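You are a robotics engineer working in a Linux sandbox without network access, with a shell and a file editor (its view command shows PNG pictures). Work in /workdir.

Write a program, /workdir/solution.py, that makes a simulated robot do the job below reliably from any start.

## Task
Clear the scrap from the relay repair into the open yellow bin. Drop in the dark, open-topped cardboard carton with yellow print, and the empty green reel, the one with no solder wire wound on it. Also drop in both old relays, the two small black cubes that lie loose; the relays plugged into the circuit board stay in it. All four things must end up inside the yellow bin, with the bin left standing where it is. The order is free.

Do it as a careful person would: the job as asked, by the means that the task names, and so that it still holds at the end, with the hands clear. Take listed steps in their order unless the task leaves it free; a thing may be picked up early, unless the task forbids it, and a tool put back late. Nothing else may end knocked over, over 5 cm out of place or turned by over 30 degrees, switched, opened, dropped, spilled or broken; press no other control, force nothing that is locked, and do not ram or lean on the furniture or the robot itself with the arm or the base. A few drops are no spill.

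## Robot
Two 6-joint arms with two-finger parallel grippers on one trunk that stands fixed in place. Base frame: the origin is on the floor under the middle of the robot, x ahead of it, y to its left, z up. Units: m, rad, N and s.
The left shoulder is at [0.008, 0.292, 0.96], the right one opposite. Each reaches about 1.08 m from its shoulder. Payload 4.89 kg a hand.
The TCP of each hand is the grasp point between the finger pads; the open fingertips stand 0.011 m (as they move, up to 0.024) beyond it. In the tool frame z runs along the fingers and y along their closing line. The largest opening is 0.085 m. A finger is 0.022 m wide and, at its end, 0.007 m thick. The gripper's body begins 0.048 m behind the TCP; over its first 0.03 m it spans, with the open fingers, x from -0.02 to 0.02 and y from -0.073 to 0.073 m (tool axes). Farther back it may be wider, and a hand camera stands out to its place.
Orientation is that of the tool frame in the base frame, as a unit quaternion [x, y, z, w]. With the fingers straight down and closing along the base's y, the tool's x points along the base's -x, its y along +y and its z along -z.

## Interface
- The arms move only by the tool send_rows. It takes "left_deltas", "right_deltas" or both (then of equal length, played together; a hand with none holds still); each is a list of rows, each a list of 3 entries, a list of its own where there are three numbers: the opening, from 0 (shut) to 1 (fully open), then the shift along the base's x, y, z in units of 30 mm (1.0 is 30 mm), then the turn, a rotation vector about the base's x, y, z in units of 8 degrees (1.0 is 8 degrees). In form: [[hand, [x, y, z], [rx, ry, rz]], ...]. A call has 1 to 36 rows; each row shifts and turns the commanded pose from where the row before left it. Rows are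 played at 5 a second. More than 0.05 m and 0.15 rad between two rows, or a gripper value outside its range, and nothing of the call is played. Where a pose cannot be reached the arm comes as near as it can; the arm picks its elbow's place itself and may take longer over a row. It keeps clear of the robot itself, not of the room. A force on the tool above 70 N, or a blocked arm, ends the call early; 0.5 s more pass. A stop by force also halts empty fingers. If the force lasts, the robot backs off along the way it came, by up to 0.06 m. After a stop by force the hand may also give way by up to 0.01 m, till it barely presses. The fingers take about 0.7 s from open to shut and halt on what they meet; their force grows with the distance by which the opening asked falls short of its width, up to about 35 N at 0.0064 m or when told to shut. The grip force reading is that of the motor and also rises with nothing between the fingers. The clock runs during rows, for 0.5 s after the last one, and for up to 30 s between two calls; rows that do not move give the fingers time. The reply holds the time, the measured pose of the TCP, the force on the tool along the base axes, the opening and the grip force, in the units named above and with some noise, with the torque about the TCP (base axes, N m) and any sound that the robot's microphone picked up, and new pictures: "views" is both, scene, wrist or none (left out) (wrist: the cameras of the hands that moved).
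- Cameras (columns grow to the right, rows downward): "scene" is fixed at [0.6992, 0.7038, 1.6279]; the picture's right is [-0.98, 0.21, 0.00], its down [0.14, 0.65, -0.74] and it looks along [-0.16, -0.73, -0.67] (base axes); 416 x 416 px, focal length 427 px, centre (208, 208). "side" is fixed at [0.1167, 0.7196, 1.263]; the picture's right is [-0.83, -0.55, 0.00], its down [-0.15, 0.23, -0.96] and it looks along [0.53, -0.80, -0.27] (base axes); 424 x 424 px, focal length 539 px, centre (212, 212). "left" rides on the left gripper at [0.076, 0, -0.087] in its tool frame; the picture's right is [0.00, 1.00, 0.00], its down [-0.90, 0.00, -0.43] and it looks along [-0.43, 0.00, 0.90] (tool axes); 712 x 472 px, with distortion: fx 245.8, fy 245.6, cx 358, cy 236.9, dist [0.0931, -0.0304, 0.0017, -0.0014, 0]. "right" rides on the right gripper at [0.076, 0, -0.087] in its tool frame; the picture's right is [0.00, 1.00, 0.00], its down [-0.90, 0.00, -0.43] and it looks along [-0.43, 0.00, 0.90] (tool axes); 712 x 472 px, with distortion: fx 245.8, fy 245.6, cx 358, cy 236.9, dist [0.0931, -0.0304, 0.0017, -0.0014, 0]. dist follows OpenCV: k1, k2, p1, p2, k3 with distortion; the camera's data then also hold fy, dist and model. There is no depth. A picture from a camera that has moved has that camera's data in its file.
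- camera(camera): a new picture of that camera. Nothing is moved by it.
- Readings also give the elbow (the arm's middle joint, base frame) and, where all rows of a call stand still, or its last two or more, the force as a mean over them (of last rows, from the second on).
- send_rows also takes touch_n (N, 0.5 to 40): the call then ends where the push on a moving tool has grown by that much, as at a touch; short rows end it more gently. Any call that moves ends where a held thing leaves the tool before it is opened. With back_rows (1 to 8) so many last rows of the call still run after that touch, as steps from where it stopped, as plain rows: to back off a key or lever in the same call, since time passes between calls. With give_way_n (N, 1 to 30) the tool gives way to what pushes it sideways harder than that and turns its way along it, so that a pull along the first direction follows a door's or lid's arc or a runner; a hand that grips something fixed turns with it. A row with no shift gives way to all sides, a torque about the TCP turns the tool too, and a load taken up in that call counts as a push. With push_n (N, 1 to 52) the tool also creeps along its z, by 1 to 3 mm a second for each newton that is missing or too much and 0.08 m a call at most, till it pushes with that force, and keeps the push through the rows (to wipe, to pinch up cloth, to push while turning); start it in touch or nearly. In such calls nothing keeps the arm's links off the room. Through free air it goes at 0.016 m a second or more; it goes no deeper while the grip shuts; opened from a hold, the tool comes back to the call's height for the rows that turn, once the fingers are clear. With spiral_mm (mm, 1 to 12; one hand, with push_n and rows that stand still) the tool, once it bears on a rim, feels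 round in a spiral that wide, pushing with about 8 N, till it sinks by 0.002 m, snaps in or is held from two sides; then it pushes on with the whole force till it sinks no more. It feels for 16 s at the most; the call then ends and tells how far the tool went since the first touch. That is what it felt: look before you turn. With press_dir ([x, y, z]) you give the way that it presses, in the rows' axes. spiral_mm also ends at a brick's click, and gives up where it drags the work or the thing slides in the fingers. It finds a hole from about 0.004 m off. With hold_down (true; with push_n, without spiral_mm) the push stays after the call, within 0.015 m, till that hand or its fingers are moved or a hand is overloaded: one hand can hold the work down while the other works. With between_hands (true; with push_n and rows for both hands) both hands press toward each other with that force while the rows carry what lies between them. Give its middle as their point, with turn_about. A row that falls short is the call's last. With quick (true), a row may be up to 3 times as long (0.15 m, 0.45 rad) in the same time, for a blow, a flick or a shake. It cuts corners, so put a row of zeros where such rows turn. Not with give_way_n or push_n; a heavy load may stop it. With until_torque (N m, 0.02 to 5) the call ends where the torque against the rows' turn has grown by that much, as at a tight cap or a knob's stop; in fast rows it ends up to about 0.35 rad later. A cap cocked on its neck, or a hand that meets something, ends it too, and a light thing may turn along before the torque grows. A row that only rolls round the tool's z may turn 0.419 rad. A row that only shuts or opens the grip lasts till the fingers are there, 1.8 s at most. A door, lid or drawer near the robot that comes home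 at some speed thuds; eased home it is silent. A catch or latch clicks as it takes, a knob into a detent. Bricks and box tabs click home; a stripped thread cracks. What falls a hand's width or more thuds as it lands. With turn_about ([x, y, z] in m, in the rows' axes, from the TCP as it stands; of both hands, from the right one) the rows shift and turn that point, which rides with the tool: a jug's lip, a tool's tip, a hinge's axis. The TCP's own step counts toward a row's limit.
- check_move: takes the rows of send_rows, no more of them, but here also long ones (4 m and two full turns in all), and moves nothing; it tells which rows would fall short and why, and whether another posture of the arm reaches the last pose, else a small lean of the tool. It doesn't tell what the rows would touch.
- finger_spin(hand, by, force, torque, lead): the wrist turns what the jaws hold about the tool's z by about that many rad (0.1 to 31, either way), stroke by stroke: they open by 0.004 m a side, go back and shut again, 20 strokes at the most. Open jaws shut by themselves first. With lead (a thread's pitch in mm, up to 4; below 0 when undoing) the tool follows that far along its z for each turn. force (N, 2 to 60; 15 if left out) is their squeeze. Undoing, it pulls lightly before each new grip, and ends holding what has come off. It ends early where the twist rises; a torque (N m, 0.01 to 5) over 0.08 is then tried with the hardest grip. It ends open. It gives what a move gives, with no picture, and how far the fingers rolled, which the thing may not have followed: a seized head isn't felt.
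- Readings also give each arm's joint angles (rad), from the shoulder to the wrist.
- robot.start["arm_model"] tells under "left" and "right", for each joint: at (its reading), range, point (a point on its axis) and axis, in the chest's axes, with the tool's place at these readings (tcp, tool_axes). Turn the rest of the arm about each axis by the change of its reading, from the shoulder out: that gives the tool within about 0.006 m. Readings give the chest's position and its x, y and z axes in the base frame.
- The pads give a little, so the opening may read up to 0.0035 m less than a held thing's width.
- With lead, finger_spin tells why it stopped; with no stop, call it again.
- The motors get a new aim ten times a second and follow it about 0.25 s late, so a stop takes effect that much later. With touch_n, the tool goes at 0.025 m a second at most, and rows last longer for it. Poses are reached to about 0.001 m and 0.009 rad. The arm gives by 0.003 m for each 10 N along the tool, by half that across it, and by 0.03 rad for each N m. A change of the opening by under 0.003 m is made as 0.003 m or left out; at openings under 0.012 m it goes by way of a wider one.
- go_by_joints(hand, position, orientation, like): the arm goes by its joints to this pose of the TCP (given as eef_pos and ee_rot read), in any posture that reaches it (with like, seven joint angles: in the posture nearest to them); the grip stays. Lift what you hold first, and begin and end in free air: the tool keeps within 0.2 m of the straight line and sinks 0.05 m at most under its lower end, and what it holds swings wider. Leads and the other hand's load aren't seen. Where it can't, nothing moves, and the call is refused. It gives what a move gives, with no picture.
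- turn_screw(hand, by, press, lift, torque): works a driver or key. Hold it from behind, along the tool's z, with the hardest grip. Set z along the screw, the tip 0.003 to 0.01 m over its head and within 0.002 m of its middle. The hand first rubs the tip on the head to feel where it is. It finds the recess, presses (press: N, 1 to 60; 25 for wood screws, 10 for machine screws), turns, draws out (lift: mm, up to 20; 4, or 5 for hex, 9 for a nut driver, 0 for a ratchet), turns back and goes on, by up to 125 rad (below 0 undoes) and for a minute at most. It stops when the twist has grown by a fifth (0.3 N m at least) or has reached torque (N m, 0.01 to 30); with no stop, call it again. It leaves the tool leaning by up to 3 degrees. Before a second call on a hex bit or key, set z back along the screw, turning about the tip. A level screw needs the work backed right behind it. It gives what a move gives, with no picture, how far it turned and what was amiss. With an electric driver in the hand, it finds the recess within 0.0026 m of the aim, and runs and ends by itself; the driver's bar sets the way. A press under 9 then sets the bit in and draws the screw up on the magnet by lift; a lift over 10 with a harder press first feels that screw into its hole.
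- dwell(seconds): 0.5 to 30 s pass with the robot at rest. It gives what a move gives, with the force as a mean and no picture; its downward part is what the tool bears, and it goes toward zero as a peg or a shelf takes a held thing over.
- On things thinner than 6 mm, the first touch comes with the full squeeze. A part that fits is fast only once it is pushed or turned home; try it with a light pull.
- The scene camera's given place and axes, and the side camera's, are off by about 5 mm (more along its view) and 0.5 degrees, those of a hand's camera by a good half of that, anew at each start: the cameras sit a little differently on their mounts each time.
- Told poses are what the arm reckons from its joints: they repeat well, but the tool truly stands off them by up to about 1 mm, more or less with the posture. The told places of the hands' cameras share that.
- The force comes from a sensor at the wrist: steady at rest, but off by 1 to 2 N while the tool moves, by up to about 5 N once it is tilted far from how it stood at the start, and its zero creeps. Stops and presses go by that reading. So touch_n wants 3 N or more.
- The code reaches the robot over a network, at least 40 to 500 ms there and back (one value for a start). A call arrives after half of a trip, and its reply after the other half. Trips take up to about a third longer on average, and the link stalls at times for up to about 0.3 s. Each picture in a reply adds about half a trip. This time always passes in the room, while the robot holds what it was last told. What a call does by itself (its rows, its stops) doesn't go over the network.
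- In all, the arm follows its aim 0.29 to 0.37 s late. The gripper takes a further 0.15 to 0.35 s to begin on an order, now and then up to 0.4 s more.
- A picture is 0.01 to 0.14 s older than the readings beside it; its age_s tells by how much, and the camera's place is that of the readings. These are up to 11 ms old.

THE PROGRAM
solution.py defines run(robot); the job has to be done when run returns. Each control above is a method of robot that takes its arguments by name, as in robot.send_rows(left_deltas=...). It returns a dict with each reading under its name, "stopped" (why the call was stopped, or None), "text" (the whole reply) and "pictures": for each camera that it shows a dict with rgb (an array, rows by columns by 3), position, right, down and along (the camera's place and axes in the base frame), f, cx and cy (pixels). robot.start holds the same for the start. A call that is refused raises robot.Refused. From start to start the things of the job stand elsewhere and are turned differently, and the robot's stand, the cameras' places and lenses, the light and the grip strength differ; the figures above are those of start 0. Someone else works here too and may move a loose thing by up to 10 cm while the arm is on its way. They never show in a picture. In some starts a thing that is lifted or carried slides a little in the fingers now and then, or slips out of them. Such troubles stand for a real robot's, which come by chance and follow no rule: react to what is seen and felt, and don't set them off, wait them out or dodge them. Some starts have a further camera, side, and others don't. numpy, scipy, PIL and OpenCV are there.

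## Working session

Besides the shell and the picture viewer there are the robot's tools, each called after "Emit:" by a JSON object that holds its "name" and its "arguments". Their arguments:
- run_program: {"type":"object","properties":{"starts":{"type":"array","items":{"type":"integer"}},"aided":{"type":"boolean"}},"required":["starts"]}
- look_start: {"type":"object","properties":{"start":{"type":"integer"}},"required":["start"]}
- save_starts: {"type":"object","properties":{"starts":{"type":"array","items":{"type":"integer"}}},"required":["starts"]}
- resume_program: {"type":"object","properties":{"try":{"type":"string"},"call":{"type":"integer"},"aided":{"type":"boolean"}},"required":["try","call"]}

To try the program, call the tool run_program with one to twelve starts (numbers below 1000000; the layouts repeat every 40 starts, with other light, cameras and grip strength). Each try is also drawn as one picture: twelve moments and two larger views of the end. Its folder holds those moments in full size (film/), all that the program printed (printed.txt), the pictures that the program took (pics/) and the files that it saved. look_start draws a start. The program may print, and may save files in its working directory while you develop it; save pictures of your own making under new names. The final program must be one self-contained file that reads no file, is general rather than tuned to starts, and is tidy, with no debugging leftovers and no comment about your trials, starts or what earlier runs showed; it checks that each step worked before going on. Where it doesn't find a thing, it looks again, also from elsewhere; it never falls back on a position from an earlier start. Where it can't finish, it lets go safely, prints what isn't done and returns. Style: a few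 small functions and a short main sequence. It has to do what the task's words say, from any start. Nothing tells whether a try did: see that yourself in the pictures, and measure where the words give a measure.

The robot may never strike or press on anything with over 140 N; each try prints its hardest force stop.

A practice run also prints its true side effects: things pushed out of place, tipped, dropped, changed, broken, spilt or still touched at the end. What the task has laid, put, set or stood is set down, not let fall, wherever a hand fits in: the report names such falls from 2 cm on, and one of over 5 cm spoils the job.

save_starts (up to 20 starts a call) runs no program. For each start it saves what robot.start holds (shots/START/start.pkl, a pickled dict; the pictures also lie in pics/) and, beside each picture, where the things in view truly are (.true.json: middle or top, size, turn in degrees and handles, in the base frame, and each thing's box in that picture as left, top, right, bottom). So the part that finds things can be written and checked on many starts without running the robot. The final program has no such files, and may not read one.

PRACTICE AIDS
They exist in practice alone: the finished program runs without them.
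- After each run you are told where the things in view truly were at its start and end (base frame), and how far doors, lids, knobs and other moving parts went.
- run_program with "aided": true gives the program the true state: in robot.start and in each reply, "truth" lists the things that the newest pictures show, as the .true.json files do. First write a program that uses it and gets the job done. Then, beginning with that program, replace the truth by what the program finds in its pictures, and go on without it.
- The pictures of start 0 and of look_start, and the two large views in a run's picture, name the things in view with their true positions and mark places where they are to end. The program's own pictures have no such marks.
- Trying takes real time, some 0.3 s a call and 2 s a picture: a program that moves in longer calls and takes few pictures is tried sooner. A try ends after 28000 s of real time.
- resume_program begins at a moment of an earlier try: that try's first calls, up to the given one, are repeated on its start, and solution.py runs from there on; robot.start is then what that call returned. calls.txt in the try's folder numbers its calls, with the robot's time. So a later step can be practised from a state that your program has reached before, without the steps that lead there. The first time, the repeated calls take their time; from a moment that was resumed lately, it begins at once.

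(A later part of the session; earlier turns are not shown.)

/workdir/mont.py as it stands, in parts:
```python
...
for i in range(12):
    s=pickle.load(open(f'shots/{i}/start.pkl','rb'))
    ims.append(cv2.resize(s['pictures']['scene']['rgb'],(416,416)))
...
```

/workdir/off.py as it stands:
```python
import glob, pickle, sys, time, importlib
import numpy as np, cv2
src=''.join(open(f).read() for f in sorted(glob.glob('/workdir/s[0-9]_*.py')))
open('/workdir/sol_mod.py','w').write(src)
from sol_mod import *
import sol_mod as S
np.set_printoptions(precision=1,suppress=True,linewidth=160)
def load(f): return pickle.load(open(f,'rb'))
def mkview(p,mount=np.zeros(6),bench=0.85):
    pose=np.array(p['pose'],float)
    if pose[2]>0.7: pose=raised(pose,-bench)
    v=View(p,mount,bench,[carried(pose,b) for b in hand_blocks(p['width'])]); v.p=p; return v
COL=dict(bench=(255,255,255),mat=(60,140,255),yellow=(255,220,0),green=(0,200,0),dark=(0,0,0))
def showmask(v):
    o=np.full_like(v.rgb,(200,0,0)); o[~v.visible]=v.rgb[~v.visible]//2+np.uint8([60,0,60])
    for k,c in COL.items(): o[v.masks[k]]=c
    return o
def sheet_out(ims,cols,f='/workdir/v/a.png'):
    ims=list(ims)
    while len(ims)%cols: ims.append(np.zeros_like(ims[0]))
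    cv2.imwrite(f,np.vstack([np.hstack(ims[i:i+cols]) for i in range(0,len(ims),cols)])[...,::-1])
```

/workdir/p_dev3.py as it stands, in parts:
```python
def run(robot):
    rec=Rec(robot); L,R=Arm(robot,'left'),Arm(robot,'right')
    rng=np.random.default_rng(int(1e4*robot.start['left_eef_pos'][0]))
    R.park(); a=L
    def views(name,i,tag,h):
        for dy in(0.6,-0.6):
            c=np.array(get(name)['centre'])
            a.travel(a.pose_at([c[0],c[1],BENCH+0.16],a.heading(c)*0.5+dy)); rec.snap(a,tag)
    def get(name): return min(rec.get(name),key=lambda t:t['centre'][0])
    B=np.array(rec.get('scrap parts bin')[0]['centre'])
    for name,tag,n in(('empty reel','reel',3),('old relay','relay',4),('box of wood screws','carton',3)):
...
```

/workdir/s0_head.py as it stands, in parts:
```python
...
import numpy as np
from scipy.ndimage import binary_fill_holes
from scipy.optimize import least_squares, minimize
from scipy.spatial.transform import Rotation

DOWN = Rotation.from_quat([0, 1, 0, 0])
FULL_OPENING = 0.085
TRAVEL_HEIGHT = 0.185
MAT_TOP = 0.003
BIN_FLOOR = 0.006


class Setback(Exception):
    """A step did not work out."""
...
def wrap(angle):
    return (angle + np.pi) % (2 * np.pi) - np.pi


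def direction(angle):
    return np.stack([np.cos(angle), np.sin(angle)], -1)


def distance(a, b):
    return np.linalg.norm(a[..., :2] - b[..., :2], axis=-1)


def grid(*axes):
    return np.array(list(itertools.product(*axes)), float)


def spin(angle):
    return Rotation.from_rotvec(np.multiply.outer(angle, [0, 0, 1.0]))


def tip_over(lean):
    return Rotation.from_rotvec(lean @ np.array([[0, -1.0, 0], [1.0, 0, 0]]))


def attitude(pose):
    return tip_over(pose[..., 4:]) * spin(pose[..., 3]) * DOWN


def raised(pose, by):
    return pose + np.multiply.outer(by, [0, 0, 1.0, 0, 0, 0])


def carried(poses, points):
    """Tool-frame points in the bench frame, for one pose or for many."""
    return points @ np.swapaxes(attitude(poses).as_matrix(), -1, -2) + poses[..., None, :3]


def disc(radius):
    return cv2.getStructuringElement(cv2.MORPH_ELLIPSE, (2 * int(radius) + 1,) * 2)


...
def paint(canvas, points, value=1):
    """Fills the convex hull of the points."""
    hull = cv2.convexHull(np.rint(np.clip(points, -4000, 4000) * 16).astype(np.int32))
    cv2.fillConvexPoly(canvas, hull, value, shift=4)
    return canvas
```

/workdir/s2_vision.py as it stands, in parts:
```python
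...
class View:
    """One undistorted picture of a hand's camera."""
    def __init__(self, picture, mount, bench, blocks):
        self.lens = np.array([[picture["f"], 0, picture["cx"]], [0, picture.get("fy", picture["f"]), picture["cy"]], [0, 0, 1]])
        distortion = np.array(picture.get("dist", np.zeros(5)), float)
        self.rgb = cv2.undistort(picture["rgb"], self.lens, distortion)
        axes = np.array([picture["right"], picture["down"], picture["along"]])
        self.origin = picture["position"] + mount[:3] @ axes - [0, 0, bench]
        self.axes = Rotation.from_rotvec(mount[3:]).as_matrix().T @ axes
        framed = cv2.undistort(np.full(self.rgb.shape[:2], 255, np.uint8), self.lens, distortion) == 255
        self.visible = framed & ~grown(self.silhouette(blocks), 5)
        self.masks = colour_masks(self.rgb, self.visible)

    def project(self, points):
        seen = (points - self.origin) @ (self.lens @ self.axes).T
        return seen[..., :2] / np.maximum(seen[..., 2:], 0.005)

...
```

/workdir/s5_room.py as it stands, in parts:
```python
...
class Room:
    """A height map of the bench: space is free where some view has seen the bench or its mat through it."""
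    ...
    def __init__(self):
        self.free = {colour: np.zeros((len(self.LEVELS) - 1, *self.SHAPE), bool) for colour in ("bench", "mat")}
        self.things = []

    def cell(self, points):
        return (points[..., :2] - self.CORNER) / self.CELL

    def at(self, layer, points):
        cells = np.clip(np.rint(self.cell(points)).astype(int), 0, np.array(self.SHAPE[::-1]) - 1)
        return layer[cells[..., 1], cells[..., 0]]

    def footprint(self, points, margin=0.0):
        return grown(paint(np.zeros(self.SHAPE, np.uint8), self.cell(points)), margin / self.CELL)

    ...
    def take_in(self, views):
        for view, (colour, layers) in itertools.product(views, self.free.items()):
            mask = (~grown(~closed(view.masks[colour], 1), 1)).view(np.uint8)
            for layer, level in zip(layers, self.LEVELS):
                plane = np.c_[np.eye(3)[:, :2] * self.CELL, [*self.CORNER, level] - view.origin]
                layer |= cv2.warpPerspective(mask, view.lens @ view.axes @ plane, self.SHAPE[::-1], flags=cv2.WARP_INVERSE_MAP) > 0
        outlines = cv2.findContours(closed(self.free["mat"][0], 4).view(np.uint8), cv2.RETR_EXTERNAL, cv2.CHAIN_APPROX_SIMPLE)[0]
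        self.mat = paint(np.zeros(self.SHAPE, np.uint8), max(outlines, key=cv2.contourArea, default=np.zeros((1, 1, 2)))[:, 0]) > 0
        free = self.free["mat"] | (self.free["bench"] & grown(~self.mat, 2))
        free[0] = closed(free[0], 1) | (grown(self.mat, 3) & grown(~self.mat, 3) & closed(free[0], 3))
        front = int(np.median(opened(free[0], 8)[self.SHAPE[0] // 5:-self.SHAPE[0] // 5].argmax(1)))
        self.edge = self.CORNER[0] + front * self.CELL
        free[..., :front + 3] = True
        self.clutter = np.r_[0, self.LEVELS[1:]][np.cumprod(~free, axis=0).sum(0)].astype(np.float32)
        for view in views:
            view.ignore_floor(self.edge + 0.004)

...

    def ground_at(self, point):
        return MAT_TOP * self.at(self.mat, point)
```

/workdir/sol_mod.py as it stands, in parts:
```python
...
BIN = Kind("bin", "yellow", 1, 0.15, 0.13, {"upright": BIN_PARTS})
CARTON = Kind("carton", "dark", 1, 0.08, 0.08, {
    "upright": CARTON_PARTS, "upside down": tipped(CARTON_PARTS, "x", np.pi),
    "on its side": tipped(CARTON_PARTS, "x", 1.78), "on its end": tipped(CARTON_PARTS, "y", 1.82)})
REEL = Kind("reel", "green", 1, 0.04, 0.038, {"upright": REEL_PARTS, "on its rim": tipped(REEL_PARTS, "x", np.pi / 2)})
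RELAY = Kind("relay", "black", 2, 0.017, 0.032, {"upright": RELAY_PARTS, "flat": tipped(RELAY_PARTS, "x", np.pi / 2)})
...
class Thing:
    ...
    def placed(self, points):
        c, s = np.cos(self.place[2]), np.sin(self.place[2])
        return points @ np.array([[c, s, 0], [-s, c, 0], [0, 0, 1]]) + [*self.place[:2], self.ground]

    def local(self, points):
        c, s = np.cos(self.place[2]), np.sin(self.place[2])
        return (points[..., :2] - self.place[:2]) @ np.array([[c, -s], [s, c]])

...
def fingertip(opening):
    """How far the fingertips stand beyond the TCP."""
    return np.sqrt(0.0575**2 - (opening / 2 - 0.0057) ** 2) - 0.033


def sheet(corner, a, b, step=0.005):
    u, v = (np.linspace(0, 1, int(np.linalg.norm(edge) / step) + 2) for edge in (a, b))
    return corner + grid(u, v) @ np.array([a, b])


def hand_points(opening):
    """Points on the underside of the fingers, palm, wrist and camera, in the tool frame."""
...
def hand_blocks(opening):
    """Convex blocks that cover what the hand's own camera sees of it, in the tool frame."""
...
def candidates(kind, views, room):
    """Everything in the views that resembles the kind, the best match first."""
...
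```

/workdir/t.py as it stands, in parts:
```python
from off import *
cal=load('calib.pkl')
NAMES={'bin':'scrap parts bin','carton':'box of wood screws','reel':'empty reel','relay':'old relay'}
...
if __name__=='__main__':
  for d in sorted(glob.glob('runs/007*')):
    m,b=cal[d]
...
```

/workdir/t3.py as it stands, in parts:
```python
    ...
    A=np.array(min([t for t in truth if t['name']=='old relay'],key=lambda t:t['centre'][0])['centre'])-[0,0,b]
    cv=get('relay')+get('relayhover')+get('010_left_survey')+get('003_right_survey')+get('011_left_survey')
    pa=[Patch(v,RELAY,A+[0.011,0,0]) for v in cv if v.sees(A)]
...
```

```bash
cd /workdir && python - <<'E'
s=open('s2_vision.py').read()
s=s.replace('''        axes = np.array([picture["right"], picture["down"], picture["along"]])
        self.origin = picture["position"] + mount[:3] @ axes - [0, 0, bench]
        self.axes = Rotation.from_rotvec(mount[3:]).as_matrix().T @ axes
''','''        self.origin, self.axes = np.array(picture["position"]), np.array([picture["right"], picture["down"], picture["along"]])
        self.correct(mount, bench)
''')
s=s.replace('''    def project(self, points):''','''    def correct(self, mount, bench):
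        self.origin = self.origin + mount[:3] @ self.axes - [0, 0, bench]
        self.axes = Rotation.from_rotvec(mount[3:]).as_matrix().T @ self.axes

    def project(self, points):''')
open('s2_vision.py','w').write(s)

s=open('s5_room.py').read()
s=s.replace("        self.things = []\n","        self.vacant, self.bin, self.loose, self.binned = np.zeros(self.SHAPE, bool), None, [], []\n")
a=s.index("    def ground_at")
s=s[:a]+'''    def in_bin(self, points):
        return self.bin is not None and (np.abs(self.bin.local(points)) < BIN_INSIDE).all(-1)

    def ground_at(self, point):
        return BIN_FLOOR if self.in_bin(point) else MAT_TOP * self.at(self.mat, point)

    def vacate(self, things):
        """Takes identified things out of the clutter: from now on their own shapes stand for them."""
        for thing in things:
            self.vacant |= self.footprint(np.vstack(thing.parts), 0.3 * thing.kind.size)
        self.clutter[self.vacant] = 0

    def heights(self, without=None):
        heights = np.maximum(self.clutter, np.float32(MAT_TOP) * self.mat)
        for part in (part for thing in (self.bin, *self.loose, *self.binned) if thing is not without for part in thing.parts):
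            heights = np.maximum(heights, paint(np.zeros_like(heights), self.cell(part), part[:, 2].max()))
        return heights

    def lowest(self, poses, points, margins, without=None):
        """For each margin and pose: the lowest TCP height at which the tool's points keep that far from everything."""
        heights, spots = self.heights(without), carried(poses, points)
        layers = np.dstack([cv2.dilate(heights, disc(round(margin / self.CELL))) for margin in margins])
        return np.moveaxis((self.at(layers, spots) - spots[..., 2:]).max(-2), -1, 0) + poses[..., 2]

    def leeway(self, points, without=None):
        """How far the points lie from the bench's edge and from whatever stands on it."""
        clear = cv2.distanceTransform((self.heights(without) < 0.005).view(np.uint8), cv2.DIST_L2, 3) * self.CELL
        return np.minimum(self.at(clear, points), points[..., 0] - self.edge)
'''
s=s.replace("        free[..., :front + 3] = True\n","        free[..., :front + 3] = free[:, self.vacant] = True\n")
open('s5_room.py','w').write(s)
s=open('s0_head.py').read()
s=s.replace("BIN_FLOOR = 0.006\n","BIN_FLOOR = 0.006\nBIN_INSIDE = np.array([0.087, 0.053])\n").replace("TRAVEL_HEIGHT = 0.185","TRAVEL_HEIGHT = 0.18")
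s=s.replace("from scipy.ndimage import binary_fill_holes\nfrom scipy.optimize import least_squares, minimize\n","from scipy.ndimage import binary_fill_holes, maximum_filter1d\nfrom scipy.optimize import least_squares\n")
s=s.replace("cv2.fillConvexPoly(canvas, hull, value, shift=4)","cv2.fillConvexPoly(canvas, hull, float(value), shift=4)")
open('s0_head.py','w').write(s)
E
cat > s6_arm.py <<'E'


# ---------------------------------------------------------------- moving

class Arm:
    def __init__(self, robot, side):
        self.robot, self.side, self.reading, self.opening = robot, side, robot.start, FULL_OPENING
        model, chest = robot.start["arm_model"][side], np.array(robot.start["chest position"])
        joints, normal = np.array(model["point"]), np.array(model["axis"][1])
        flat = joints - np.outer(joints @ normal, normal)
        self.base, self.offset = joints[0] + chest, (joints[6] - joints[0]) @ normal
        self.length = np.linalg.norm(flat[3] - flat[1]) + np.linalg.norm(flat[4] - flat[3])
        self.wrist = abs((joints[6] - joints[5]) @ np.array(model["axis"][5]))
        self.tool = np.linalg.norm(np.cross(model["tcp"] - joints[5], model["axis"][5]))
        self.outward = np.sign(self.base[1])
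        self.mount, self.bench = np.zeros(6), chest[2] - 0.1  # till both are measured

    def heading(self, points):
        """The yaw at which the wrist stands in the middle of its range."""
        away = points[..., :2] - self.base[:2]
        return np.arctan2(away[..., 1], away[..., 0]) - np.arcsin(self.offset / np.linalg.norm(away, axis=-1))

    def unwound(self, poses):
        heading = self.heading(poses)
        return np.concatenate([poses[..., :3], (heading + wrap(poses[..., 3] - heading))[..., None], poses[..., 4:]], -1)

    def reaches(self, poses, spare=0.015):
        along = attitude(poses).as_matrix()[..., 2]
        centre = poses[..., :3] - self.tool * along + [0, 0, self.bench]
        heading = self.heading(centre)
        normal = spin(heading).as_matrix()[..., 1]
        link = np.cross(along, normal)
        link /= np.linalg.norm(link, axis=-1, keepdims=True)
        stretch = np.linalg.norm(centre - self.wrist * link - self.offset * normal - self.base, axis=-1)
        return (stretch < self.length - spare) & (np.abs(poses[..., 3] - heading) < 2.8 - 5 * spare)

    def leaned(self, poses, spare=0.015):
        """The poses, each leaning outward as much more as the arm's length demands."""
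        poses = np.array(poses, float)
        for _ in range(16):
            poses[..., 4:] += 0.04 * direction(self.heading(poses)) * ~self.reaches(poses, spare)[..., None]
        return poses

    @property
    def pose(self):
        turn = Rotation.from_quat(self.reading[f"{self.side}_ee_rot"])
        along = turn.apply([0, 0, 1])
        lean = along[:2] / np.sinc(np.arccos(min(1.0, -along[2])) / np.pi)
        yaw = (tip_over(lean).inv() * turn * DOWN.inv()).as_rotvec()[2]
        return self.unwound(raised(np.r_[self.reading[f"{self.side}_eef_pos"], yaw, lean], -self.bench))

    @property
    def width(self):
        return self.reading[f"{self.side}_width"]

    @property
    def holding(self):
        return self.opening == 0 and self.width > 0.001

    def send(self, rows, **options):
        try:
            self.reading = self.robot.send_rows(**{f"{self.side}_deltas": rows}, views="none", **options)
        except self.robot.Refused as refusal:
            raise Setback(f"a move was refused: {refusal}") from refusal
        return self.reading["stopped"]

    def move(self, goals, step=0.035, **options):
        """Moves through the poses in turn; tells what stopped it, if anything did."""
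        path = [self.pose]
        for goal in np.atleast_2d(goals):
            change = goal - path[-1]
            count = int(max(np.linalg.norm(change[:3]) / step, (abs(change[3]) + np.linalg.norm(change[4:])) / 0.13)) + 1
            path += list(np.linspace(path[-1], goal, count + 1)[1:])
        path = np.array(path)
        turns = (attitude(path[1:]) * attitude(path[:-1]).inv()).as_rotvec() / np.radians(8)
        rows = [[self.opening / FULL_OPENING, shift.tolist(), turn.tolist()] for shift, turn in zip(np.diff(path[:, :3], axis=0) / 0.03, turns)]
        for first in range(0, len(rows), 36):
            if self.send(rows[first:first + 36], **options):
                break
        return self.reading["stopped"]

    def go(self, goals, step=0.035):
        stopped = self.move(goals, step)
        if stopped or np.linalg.norm((self.pose - np.atleast_2d(goals)[-1])[:3]) > 0.01:
            raise Setback(f"the {self.side} arm did not arrive: {stopped or 'it fell short'}")

    def travel(self, goal):
        """Up to the travelling height, across, and down."""
        ends = np.array([self.pose, goal])
        ends[:, 2] = np.maximum(ends[:, 2], TRAVEL_HEIGHT)
        self.go([*self.leaned(ends), goal])

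    def feel_down(self, goal):
        """Sinks to the pose, or till it touches; tells how far above the pose it ended."""
        if self.move(goal, 0.005, touch_n=5):
            self.move(raised(self.pose, 0.002))
        return self.pose[2] - goal[2]

    def grip(self, opening):
        self.opening = float(min(opening, FULL_OPENING))
        self.send([[self.opening / FULL_OPENING, [0, 0, 0], [0, 0, 0]]] * 3)

    def look(self, load=()):
        self.reading = self.robot.dwell(seconds=0.7)
        picture = self.robot.camera(camera=self.side)["pictures"][self.side]
        return View(picture, self.mount, self.bench, [carried(self.pose, block) for block in (*hand_blocks(self.width), *load)])

    def park(self):
        home = np.array([0.36, 0.48 * self.outward, 0.34, 0.6 * self.outward, 0, 0])
        if distance(self.pose, home) > 0.02:
            self.travel(home)
E
cat > s7_plan.py <<'E'


# ---------------------------------------------------------------- planning

def grips_for(thing):
    """Rows of: the fingertips' x, y and height in the thing's frame, the closing line, the lean along it,
    the width held, the opening beforehand and a cost."""
    if thing.kind is RELAY:
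        return [(0, 0, 0.003, k * np.pi / 8, 0, 0.018, 0.032, (0, 0.015, 0.04, 0.015)[k % 4]) for k in range(8)]
    if thing.kind is REEL and thing.rest == "upright":
        return [(0, 0, 0.004, k * np.pi / 8, 0, 0.04, 0.06, 0) for k in range(8)]
    if thing.kind is CARTON and thing.rest == "upright":
        ends = [(0.0525 * side, 0, 0.024, 0, 0.22 * side, 0.003, 0.04, 0) for side in (-1, 1)]
        return ends + [(0, 0.0325 * side, 0.024, np.pi / 2, 0.2 * side, 0.003, 0.035, 0.02) for side in (-1, 1)]
    size = np.ptp(np.vstack(thing.kind.rests[thing.rest]), axis=0)
    return [(0, 0, max(size[2] - 0.033, 0.008), axis * np.pi / 2, 0, size[axis], min(size[axis] + 0.025, FULL_OPENING), 0.02 * (1 - axis))
            for axis in (0, 1) if size[axis] < 0.075]


@dataclass
class Grasp:
    thing: Thing
    arm: Arm
    pose: np.ndarray
    width: float
    opening: float
    cost: float

    def held(self, points):
        return attitude(self.pose).inv().apply(points - self.pose[:3])

    @property
    def underside(self):
        size = np.ptp(np.vstack(self.thing.kind.rests[self.thing.rest]), axis=0)
        return self.held(self.thing.placed(sheet((-size[0] / 2, -size[1] / 2, 0), (size[0], 0, 0), (0, size[1], 0), 0.008)))

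    @property
    def release(self):
        return min(self.width + 0.018, FULL_OPENING)


def grasps(thing, arm, room):
    """For each grip, either way round: the pose that leaves the most room, tilted and shifted as little as may be."""
    tilt, sideways, lengthways = grid([0, -0.2, 0.2, -0.4, 0.4], [0, -0.004, 0.004, -0.008, 0.008], [0, -0.003, 0.003]).T
    margins, weights = (0, 0.0025, 0.005, 0.0075, 0.0125), np.array([0.2, 0.04, 0.02, 0.01, 0.005])
    for (x, y, height, line, slant, width, opening, cost), flip in itertools.product(grips_for(thing), (-1, 1)):
        line += thing.place[2]
        along, across = direction(line), direction(line + np.pi / 2)
        tips = thing.placed(np.array([x, y, height])) + np.outer(lengthways, [*along, 0]) + np.outer(sideways, [*across, 0])
        poses = np.c_[tips, np.full(len(tips), line + flip * np.pi / 2), slant * along + np.outer(tilt, across)]
        poses = arm.leaned(arm.unwound(raised(poses, 0.05)), 0.02)
        poses[:, :3] = tips + attitude(poses).as_matrix()[..., 2] * (0.006 - fingertip(width))
        poses[:, 2] += tips[:, 2] - np.min([carried(poses, hand_points(w))[..., 2].min(1) for w in (width, opening)], axis=0)
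        intrusion = room.lowest(poses, hand_points(opening), margins, without=thing) - poses[:, 2]
        costs = (cost + weights @ (intrusion > 0.001) + 5 * intrusion[0].clip(0) + 2 * np.abs(sideways) + 2 * np.abs(lengthways)
                 + 0.03 * np.abs(poses[:, 4:] @ across) + 0.1 * np.abs(poses[:, 4:] @ along - slant)
                 + 0.004 * (poses[:, 3] - arm.heading(poses)) ** 2)
        costs[~arm.reaches(poses) | ~arm.reaches(raised(poses, HOVER), 0.008)] = np.inf
        if np.isfinite(costs.min()):
            yield Grasp(thing, arm, poses[costs.argmin()], width, opening, costs.min())


def settings(grasp, room, spots, yaws, leans):
    """Poses that bring the held thing over the spots, as low as it goes, and how far it would fall from each."""
    arm, thing = grasp.arm, grasp.thing
    index = grid(range(len(spots)), range(len(yaws)), range(len(leans) + 1)).astype(int)
    level = spin(yaws[index[:, 1]] - grasp.pose[3]).apply([*grasp.pose[4:], 0])[:, :2]
    poses = np.c_[spots[index[:, 0]], np.full(len(index), 0.12), yaws[index[:, 1]], level]
    poses[index[:, 2] > 0, 4:] = np.reshape(leans, (-1, 2))[index[index[:, 2] > 0, 2] - 1]
    middle = grasp.held(thing.middle[None])
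    for _ in range(2):
        poses[:, :2] += spots[index[:, 0]] - carried(poses, middle)[:, 0, :2]
        poses = arm.leaned(arm.unwound(poses), 0.02)
    poses = poses[arm.reaches(poses)]
    poses[:, 2] = room.lowest(poses, np.vstack([hand_points(grasp.release), grasp.underside]), [0.005], without=thing)[0]
    middles = carried(poses, middle)[:, 0]
    return poses, middles, middles[:, 2] - (thing.middle[2] - thing.ground)


def into_bin(grasp, room):
    """The pose for letting go in the bin, and its cost. Small things go to the low end and leave the rest to the carton."""
    front = direction(room.bin.place[2])
    spots = room.bin.placed(grid(np.arange(-0.05, 0.071, 0.01), np.arange(-0.03, 0.031, 0.015), [0]))[:, :2]
    poses, middles, falls = settings(grasp, room, spots, room.bin.place[2] + np.arange(4) * np.pi / 2, np.outer([0, 0.15, 0.3, 0.45], front))
    x, y = room.bin.local(middles).T
    costs = (falls + 3 * (falls - 0.018).clip(0) + 0.01 * np.linalg.norm(poses[:, 4:], axis=1) + 0.002 * np.abs(poses[:, 3] - grasp.pose[3])
             + (0.3 * np.hypot(x + 0.015, 2 * y) if grasp.thing.kind is CARTON else 0.8 * (0.07 - x)))
    costs[~room.in_bin(carried(poses, grasp.underside)).all(1)] = np.inf
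    return min(zip(poses, costs), key=lambda option: option[1], default=(None, np.inf))


def nearer_to_bin(grasp, room):
    """A clear place on the bench from which the other arm can take the thing on, and its cost."""
    spots = grid(room.edge + np.arange(0.08, 0.3, 0.03), np.arange(-0.2, 0.21, 0.03))
    poses, middles, falls = settings(grasp, room, spots, grasp.pose[3] + np.array([0, -0.5, 0.5]), [])
    costs = (0.25 + 5 * falls + 3 * (0.13 - room.leeway(middles, grasp.thing)).clip(0) + 0.1 * distance(middles, np.array([0.55, 0]))
             + 0.01 * np.abs(poses[:, 3] - grasp.pose[3]) + (distance(middles, grasp.thing.place) < 0.08))
    return min(zip(poses, costs), key=lambda option: option[1], default=(None, np.inf))


def best_plan(things, arms, room, variety):
    """The grasp and the pose for letting go that go best together."""
    plans = []
    for arm in arms:
        options = sorted((grasp for thing in things for grasp in grasps(thing, arm, room)), key=lambda grasp: grasp.cost)
        for grasp, target in itertools.product(options[:8], (into_bin, nearer_to_bin)):
            pose, cost = target(grasp, room)
            plans.append((grasp.cost + cost + variety * np.random.random(), grasp, pose, target))
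    cost, *plan = min(plans, key=lambda plan: plan[0], default=[np.inf])
    if not np.isfinite(cost):
        raise Setback(f"there is no way to take the {things[0].kind.name} to the bin")
    return plan


def route(grasp, goal, room):
    """A way to above the goal that keeps the held thing low and over clear bench, so that a slip does no harm."""
    arm, start, share = grasp.arm, grasp.arm.pose, np.linspace(0, 1, 12)[:, None, None]
    vias = np.vstack([goal[:2] + grid(np.arange(-0.24, 0.25, 0.04), np.arange(-0.32, 0.25, 0.04)), (start + goal)[:2] / 2])
    lines = np.concatenate([start[:2] + share * (vias - start[:2]), vias + share[1:] * (goal[:2] - vias)]).swapaxes(0, 1)
    strides = np.linalg.norm(np.diff(lines, axis=1, prepend=lines[:, :1]), axis=2)
    progress = (strides.cumsum(1) / (strides.sum(1, keepdims=True) + 1e-6) * 1.3).clip(0, 1)
    poses = start + progress[..., None] * (goal - start)
    poses[..., :2] = lines
    poses, points = poses.reshape(-1, 6), np.vstack([hand_points(grasp.width)[::2], grasp.underside])
    for _ in range(2):
        heights = room.lowest(poses, points, [0.02], without=grasp.thing)[0] + 0.015
        poses[:, 2] = maximum_filter1d(heights.reshape(len(vias), -1), 3).ravel()
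        poses = arm.leaned(poses, 0.012)
    load = carried(poses, grasp.held(grasp.thing.middle[None]))[:, 0]
    risk = (0.2 + load[:, 2] / 0.05) * (1 + 3 * (1 - room.leeway(load, grasp.thing) / 0.07).clip(0, 5)) * np.where(room.in_bin(load), 0.1, 1)
    steps = strides + np.abs(np.diff(poses[:, 2], prepend=0)).reshape(strides.shape) * (strides > 0)
    costs = (risk.reshape(steps.shape) * steps).sum(1) + 100 * (~arm.reaches(poses, 0.008)).reshape(steps.shape).sum(1)
    return poses.reshape(*steps.shape, 6)[costs.argmin()]
E
sed -i 's/^MAT_TOP = 0.003/HOVER = 0.055\nMAT_TOP = 0.003/' s0_head.py
cat > t4.py <<'E'
from off import *
class FR:
    def __init__(s,i): s.start=load(f'shots/{i}/start.pkl')
cal=load('calib.pkl')
ims=[]
for d in sorted(glob.glob('runs/007*'))[:int(sys.argv[1])]:
    m,b=cal[d]
    get=lambda pat:[mkview(p,m[int(p['cam']=='right')],b) for p in map(load,sorted(glob.glob(d+'/snap*'+pat+'.pkl')))]
    vs=get('survey'); room=Room(); room.take_in(vs)
    r=FR(int(d.split('start')[1])%40); arms=[Arm(r,'left'),Arm(r,'right')]
    for a in arms: a.bench=b
    room.bin=candidates(BIN,vs,room)[0]
    room.take_in(get('relay')+get('relayhover')+get('reel')+get('carton'))
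    for k in (RELAY,REEL,CARTON): room.loose+=candidates(k,vs,room)[:k.count]
    room.vacate([room.bin,*room.loose])
    H=room.heights(); im=cv2.applyColorMap(np.uint8(np.sqrt(H/0.13)*255),cv2.COLORMAP_TURBO)[...,::-1].copy()
    print(d,room.bin.place*[1,1,57.3])
    for k in (RELAY,RELAY,REEL,CARTON):
      for rep in range(2):
        t0=time.time(); g,pose,target=best_plan([t for t in room.loose if t.kind is k],arms,room,0); t1=time.time()
        g.arm.reading=dict(g.arm.reading); g.arm.reading[g.arm.side+'_eef_pos']=g.pose[:3]+[0,0,b]; g.arm.reading[g.arm.side+'_ee_rot']=attitude(g.pose).as_quat()
        path=route(g,pose,room); t2=time.time()
        mid=carried(pose,g.held(g.thing.middle[None]))[0]
        print(f'  {k.name} {g.arm.side} {target.__name__} g{np.round(g.pose,2).tolist()} c{g.cost:.3f} off{(g.pose[:2]-g.thing.place[:2])*1000} rel {room.bin.local(mid)*1000} dyaw{np.degrees(wrap(pose[3]-room.bin.place[2])):.0f} lean{np.linalg.norm(pose[4:]):.2f} fall{1000*(mid[2]-g.thing.middle[2]+g.thing.ground-0.006):.0f} zmax{path[:,2].max():.3f} t{t1-t0:.1f} {t2-t1:.1f}')
        for p in carried(path,g.held(g.thing.middle[None]))[:,0]: cv2.circle(im,tuple(room.cell(p).astype(int).tolist()),1+int(p[2]/0.03),(255,255,255),1)
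        room.loose.remove(g.thing); t=replace(g.thing,place=np.r_[mid[:2],g.thing.place[2]+pose[3]-g.pose[3]],ground=0.006*(target is into_bin))
        (room.binned if target is into_bin else room.loose).append(t)
        cv2.polylines(im,[cv2.convexHull(room.cell(np.vstack(t.parts)).astype(np.int32))],True,(255,0,255))
        if target is into_bin: break
    ims.append(im.transpose(1,0,2)[::-1,::-1][40:330,60:580])
sheet_out(ims,3)
E
python t4.py 9
```

```text
runs/007_start114 [  0.7   0.2 266.4]
  relay left into_bin g[0.89, -0.05, 0.04, 1.43, 0.3, -0.12] c0.053 off[-5.4  2.1] rel [50. 15.] dyaw90 lean0.15 fall2 zmax0.102 t7.6 1.0
  relay right into_bin g[0.91, -0.06, 0.03, 0.91, 0.24, 0.32] c0.027 off[-6.8 -8.8] rel [ 50. -15.] dyaw90 lean0.13 fall3 zmax0.122 t6.5 0.9
  reel right into_bin g[0.6, -0.26, 0.03, 0.01, 0.0, 0.0] c0.000 off[0. 0.] rel [40.  0.] dyaw90 lean0.00 fall16 zmax0.094 t4.3 0.8
  carton left into_bin g[0.66, -0.25, 0.05, -1.37, -0.14, -0.27] c0.011 off[-48.8  -5.8] rel [-20.  -0.] dyaw90 lean0.45 fall20 zmax0.200 t3.5 0.7
runs/007_start41 [  0.5   0.3 109.5]
  relay left into_bin g[0.82, -0.06, 0.03, -0.61, 0.09, 0.0] c0.039 off[ 4.8 -4.7] rel [50. 15.] dyaw-90 lean0.15 fall1 zmax0.144 t6.6 0.8
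  relay right into_bin g[0.8, -0.05, 0.03, 1.43, 0.0, 0.0] c0.005 off[0. 0.] rel [ 50. -15.] dyaw-90 lean0.20 fall2 zmax0.144 t5.7 0.8
  reel left into_bin g[0.55, 0.06, 0.03, 0.0, 0.0, 0.0] c0.001 off[0. 0.] rel [30. 15.] dyaw-90 lean0.45 fall11 zmax0.148 t5.8 0.9
  carton right into_bin g[0.48, -0.17, 0.05, 0.61, -0.13, 0.18] c0.000 off[-27.8  39.8] rel [-20.  -0.] dyaw-90 lean0.45 fall18 zmax0.189 t5.1 1.0
runs/007_start44 [  0.5   0.2 194.8]
  relay left into_bin g[0.81, -0.06, 0.03, -0.6, 0.05, 0.02] c0.035 off[ 0.6 -5. ] rel [50. 15.] dyaw90 lean0.30 fall2 zmax0.145 t4.5 0.6
  relay right into_bin g[0.79, -0.05, 0.03, 1.52, 0.0, 0.0] c0.006 off[0. 0.] rel [ 50. -15.] dyaw-90 lean0.15 fall3 zmax0.143 t3.9 0.6
  reel left into_bin g[0.69, -0.2, 0.03, -0.82, 0.03, -0.02] c0.002 off[-0.5  0.4] rel [30. 15.] dyaw90 lean0.45 fall12 zmax0.149 t6.3 0.9
  carton left into_bin g[0.58, -0.22, 0.05, -0.3, -0.07, -0.21] c0.001 off[-14.5 -46.3] rel [-20.   0.] dyaw90 lean0.45 fall18 zmax0.189 t6.6 0.9
runs/007_start46 [  0.6   0.4 197.4]
  relay left into_bin g[0.88, 0.04, 0.03, 0.33, 0.38, 0.13] c0.065 off[-13.4  -7.7] rel [60.  0.] dyaw-90 lean0.45 fall4 zmax0.149 t5.5 0.6
  relay left into_bin g[0.91, 0.04, 0.03, 0.97, 0.27, 0.12] c0.042 off[-7.1 -5.5] rel [50. 30.] dyaw90 lean0.29 fall3 zmax0.147 t4.1 0.6
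  reel left into_bin g[0.69, 0.15, 0.03, -0.43, 0.0, 0.0] c0.000 off[0. 0.] rel [ 40. -15.] dyaw90 lean0.45 fall12 zmax0.151 t4.1 0.6
  carton left into_bin g[0.71, -0.01, 0.05, -1.46, -0.22, -0.02] c0.004 off[-48.2  -5.4] rel [-20.  -0.] dyaw90 lean0.45 fall16 zmax0.189 t3.6 0.7
runs/007_start49 [ 0.6  0.4 -4.1]
  relay left into_bin g[0.82, 0.04, 0.03, -0.58, -0.07, 0.13] c0.069 off[ 6.3 -9.3] rel [50.  0.] dyaw-90 lean0.15 fall1 zmax0.147 t4.5 0.6
  relay left into_bin g[0.79, 0.04, 0.03, -1.7, 0.05, 0.4] c0.020 off[-0.9 -7.1] rel [40. 30.] dyaw-90 lean0.40 fall7 zmax0.145 t3.8 0.5
  reel left into_bin g[0.49, -0.01, 0.03, -0.4, 0.0, 0.0] c0.000 off[0. 0.] rel [ 30. -15.] dyaw-90 lean0.45 fall11 zmax0.148 t3.9 0.6
  carton left into_bin g[0.59, -0.19, 0.05, -0.48, 0.1, 0.19] c0.000 off[22.5 43. ] rel [-20.   0.] dyaw-90 lean0.45 fall18 zmax0.189 t3.6 0.7
runs/007_start56 [  0.6   0.1 252.6]
  relay left into_bin g[0.82, -0.06, 0.03, -0.6, 0.09, 0.0] c0.045 off[ 3.2 -7. ] rel [ 50. -30.] dyaw90 lean0.30 fall2 zmax0.145 t4.4 0.6
  relay right into_bin g[0.79, -0.05, 0.03, 1.47, 0.0, 0.0] c0.005 off[0. 0.] rel [50.  0.] dyaw-90 lean0.15 fall1 zmax0.095 t3.7 0.5
  reel right into_bin g[0.7, -0.23, 0.03, -0.1, 0.0, 0.0] c0.000 off[0. 0.] rel [ 30. -15.] dyaw90 lean0.45 fall11 zmax0.148 t3.8 0.6
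  carton left into_bin g[0.45, -0.3, 0.05, -1.41, -0.22, -0.04] c0.001 off[-47.9  -7.8] rel [-20.  -0.] dyaw90 lean0.45 fall18 zmax0.189 t3.4 0.7
runs/007_start62 [  0.6   0.3 158.5]
  relay right into_bin g[0.89, 0.05, 0.04, 1.49, 0.39, -0.04] c0.045 off[-7.1  0.7] rel [60. 15.] dyaw-90 lean0.28 fall4 zmax0.151 t4.3 0.6
  relay right into_bin g[0.91, 0.04, 0.03, 0.84, 0.27, 0.3] c0.032 off[ -5.2 -10.3] rel [ 50. -15.] dyaw-90 lean0.15 fall2 zmax0.149 t4.9 0.9
  reel right into_bin g[0.76, -0.16, 0.03, 0.59, 0.0, 0.0] c0.001 off[0. 0.] rel [30. 15.] dyaw-90 lean0.41 fall10 zmax0.149 t6.1 1.1
  carton left into_bin g[0.68, -0.15, 0.05, -0.26, 0.06, 0.21] c0.000 off[12.6 46.8] rel [-20.   0.] dyaw-90 lean0.45 fall18 zmax0.189 t4.5 0.7
runs/007_start73 [  0.7   0.3 192.8]
  relay left into_bin g[0.86, 0.04, 0.03, -0.53, 0.08, 0.08] c0.053 off[-2.9 -4. ] rel [50. 15.] dyaw-90 lean0.11 fall0 zmax0.144 t4.3 0.6
  relay left into_bin g[0.84, 0.05, 0.03, 1.52, 0.0, 0.0] c0.018 off[0. 0.] rel [ 50. -15.] dyaw-90 lean0.15 fall3 zmax0.143 t4.6 0.5
  reel left into_bin g[0.53, -0.16, 0.03, -0.79, 0.0, 0.0] c0.000 off[0. 0.] rel [30.  0.] dyaw90 lean0.45 fall12 zmax0.152 t3.9 0.6
  carton left into_bin g[0.74, -0.09, 0.05, 0.05, 0.01, -0.22] c0.001 off[  2.5 -48.4] rel [-20.   0.] dyaw90 lean0.45 fall18 zmax0.189 t4.0 0.9
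runs/007_start78 [  0.6   0.1 -15. ]
  relay right into_bin g[0.82, -0.06, 0.03, -0.79, 0.0, 0.0] c0.042 off[ 3.5 -7.8] rel [ 50. -15.] dyaw-90 lean0.15 fall1 zmax0.143 t4.3 0.5
  relay right into_bin g[0.8, -0.05, 0.03, 1.42, 0.0, 0.0] c0.005 off[0. 0.] rel [50. 15.] dyaw90 lean0.15 fall3 zmax0.143 t3.7 0.5
  reel left into_bin g[0.65, -0.14, 0.03, -0.2, 0.0, 0.0] c0.001 off[0. 0.] rel [ 30. -15.] dyaw90 lean0.45 fall11 zmax0.148 t3.7 0.6
  carton right into_bin g[0.68, -0.49, 0.05, -1.21, 0.21, 0.08] c0.003 off[45.3 17.3] rel [-20.   0.] dyaw-90 lean0.45 fall18 zmax0.189 t3.1 0.7/workdir/sol_mod.py:478: RuntimeWarning: invalid value encountered in arcsin
  return np.arctan2(away[..., 1], away[..., 0]) - np.arcsin(self.offset / np.linalg.norm(away, axis=-1))
```

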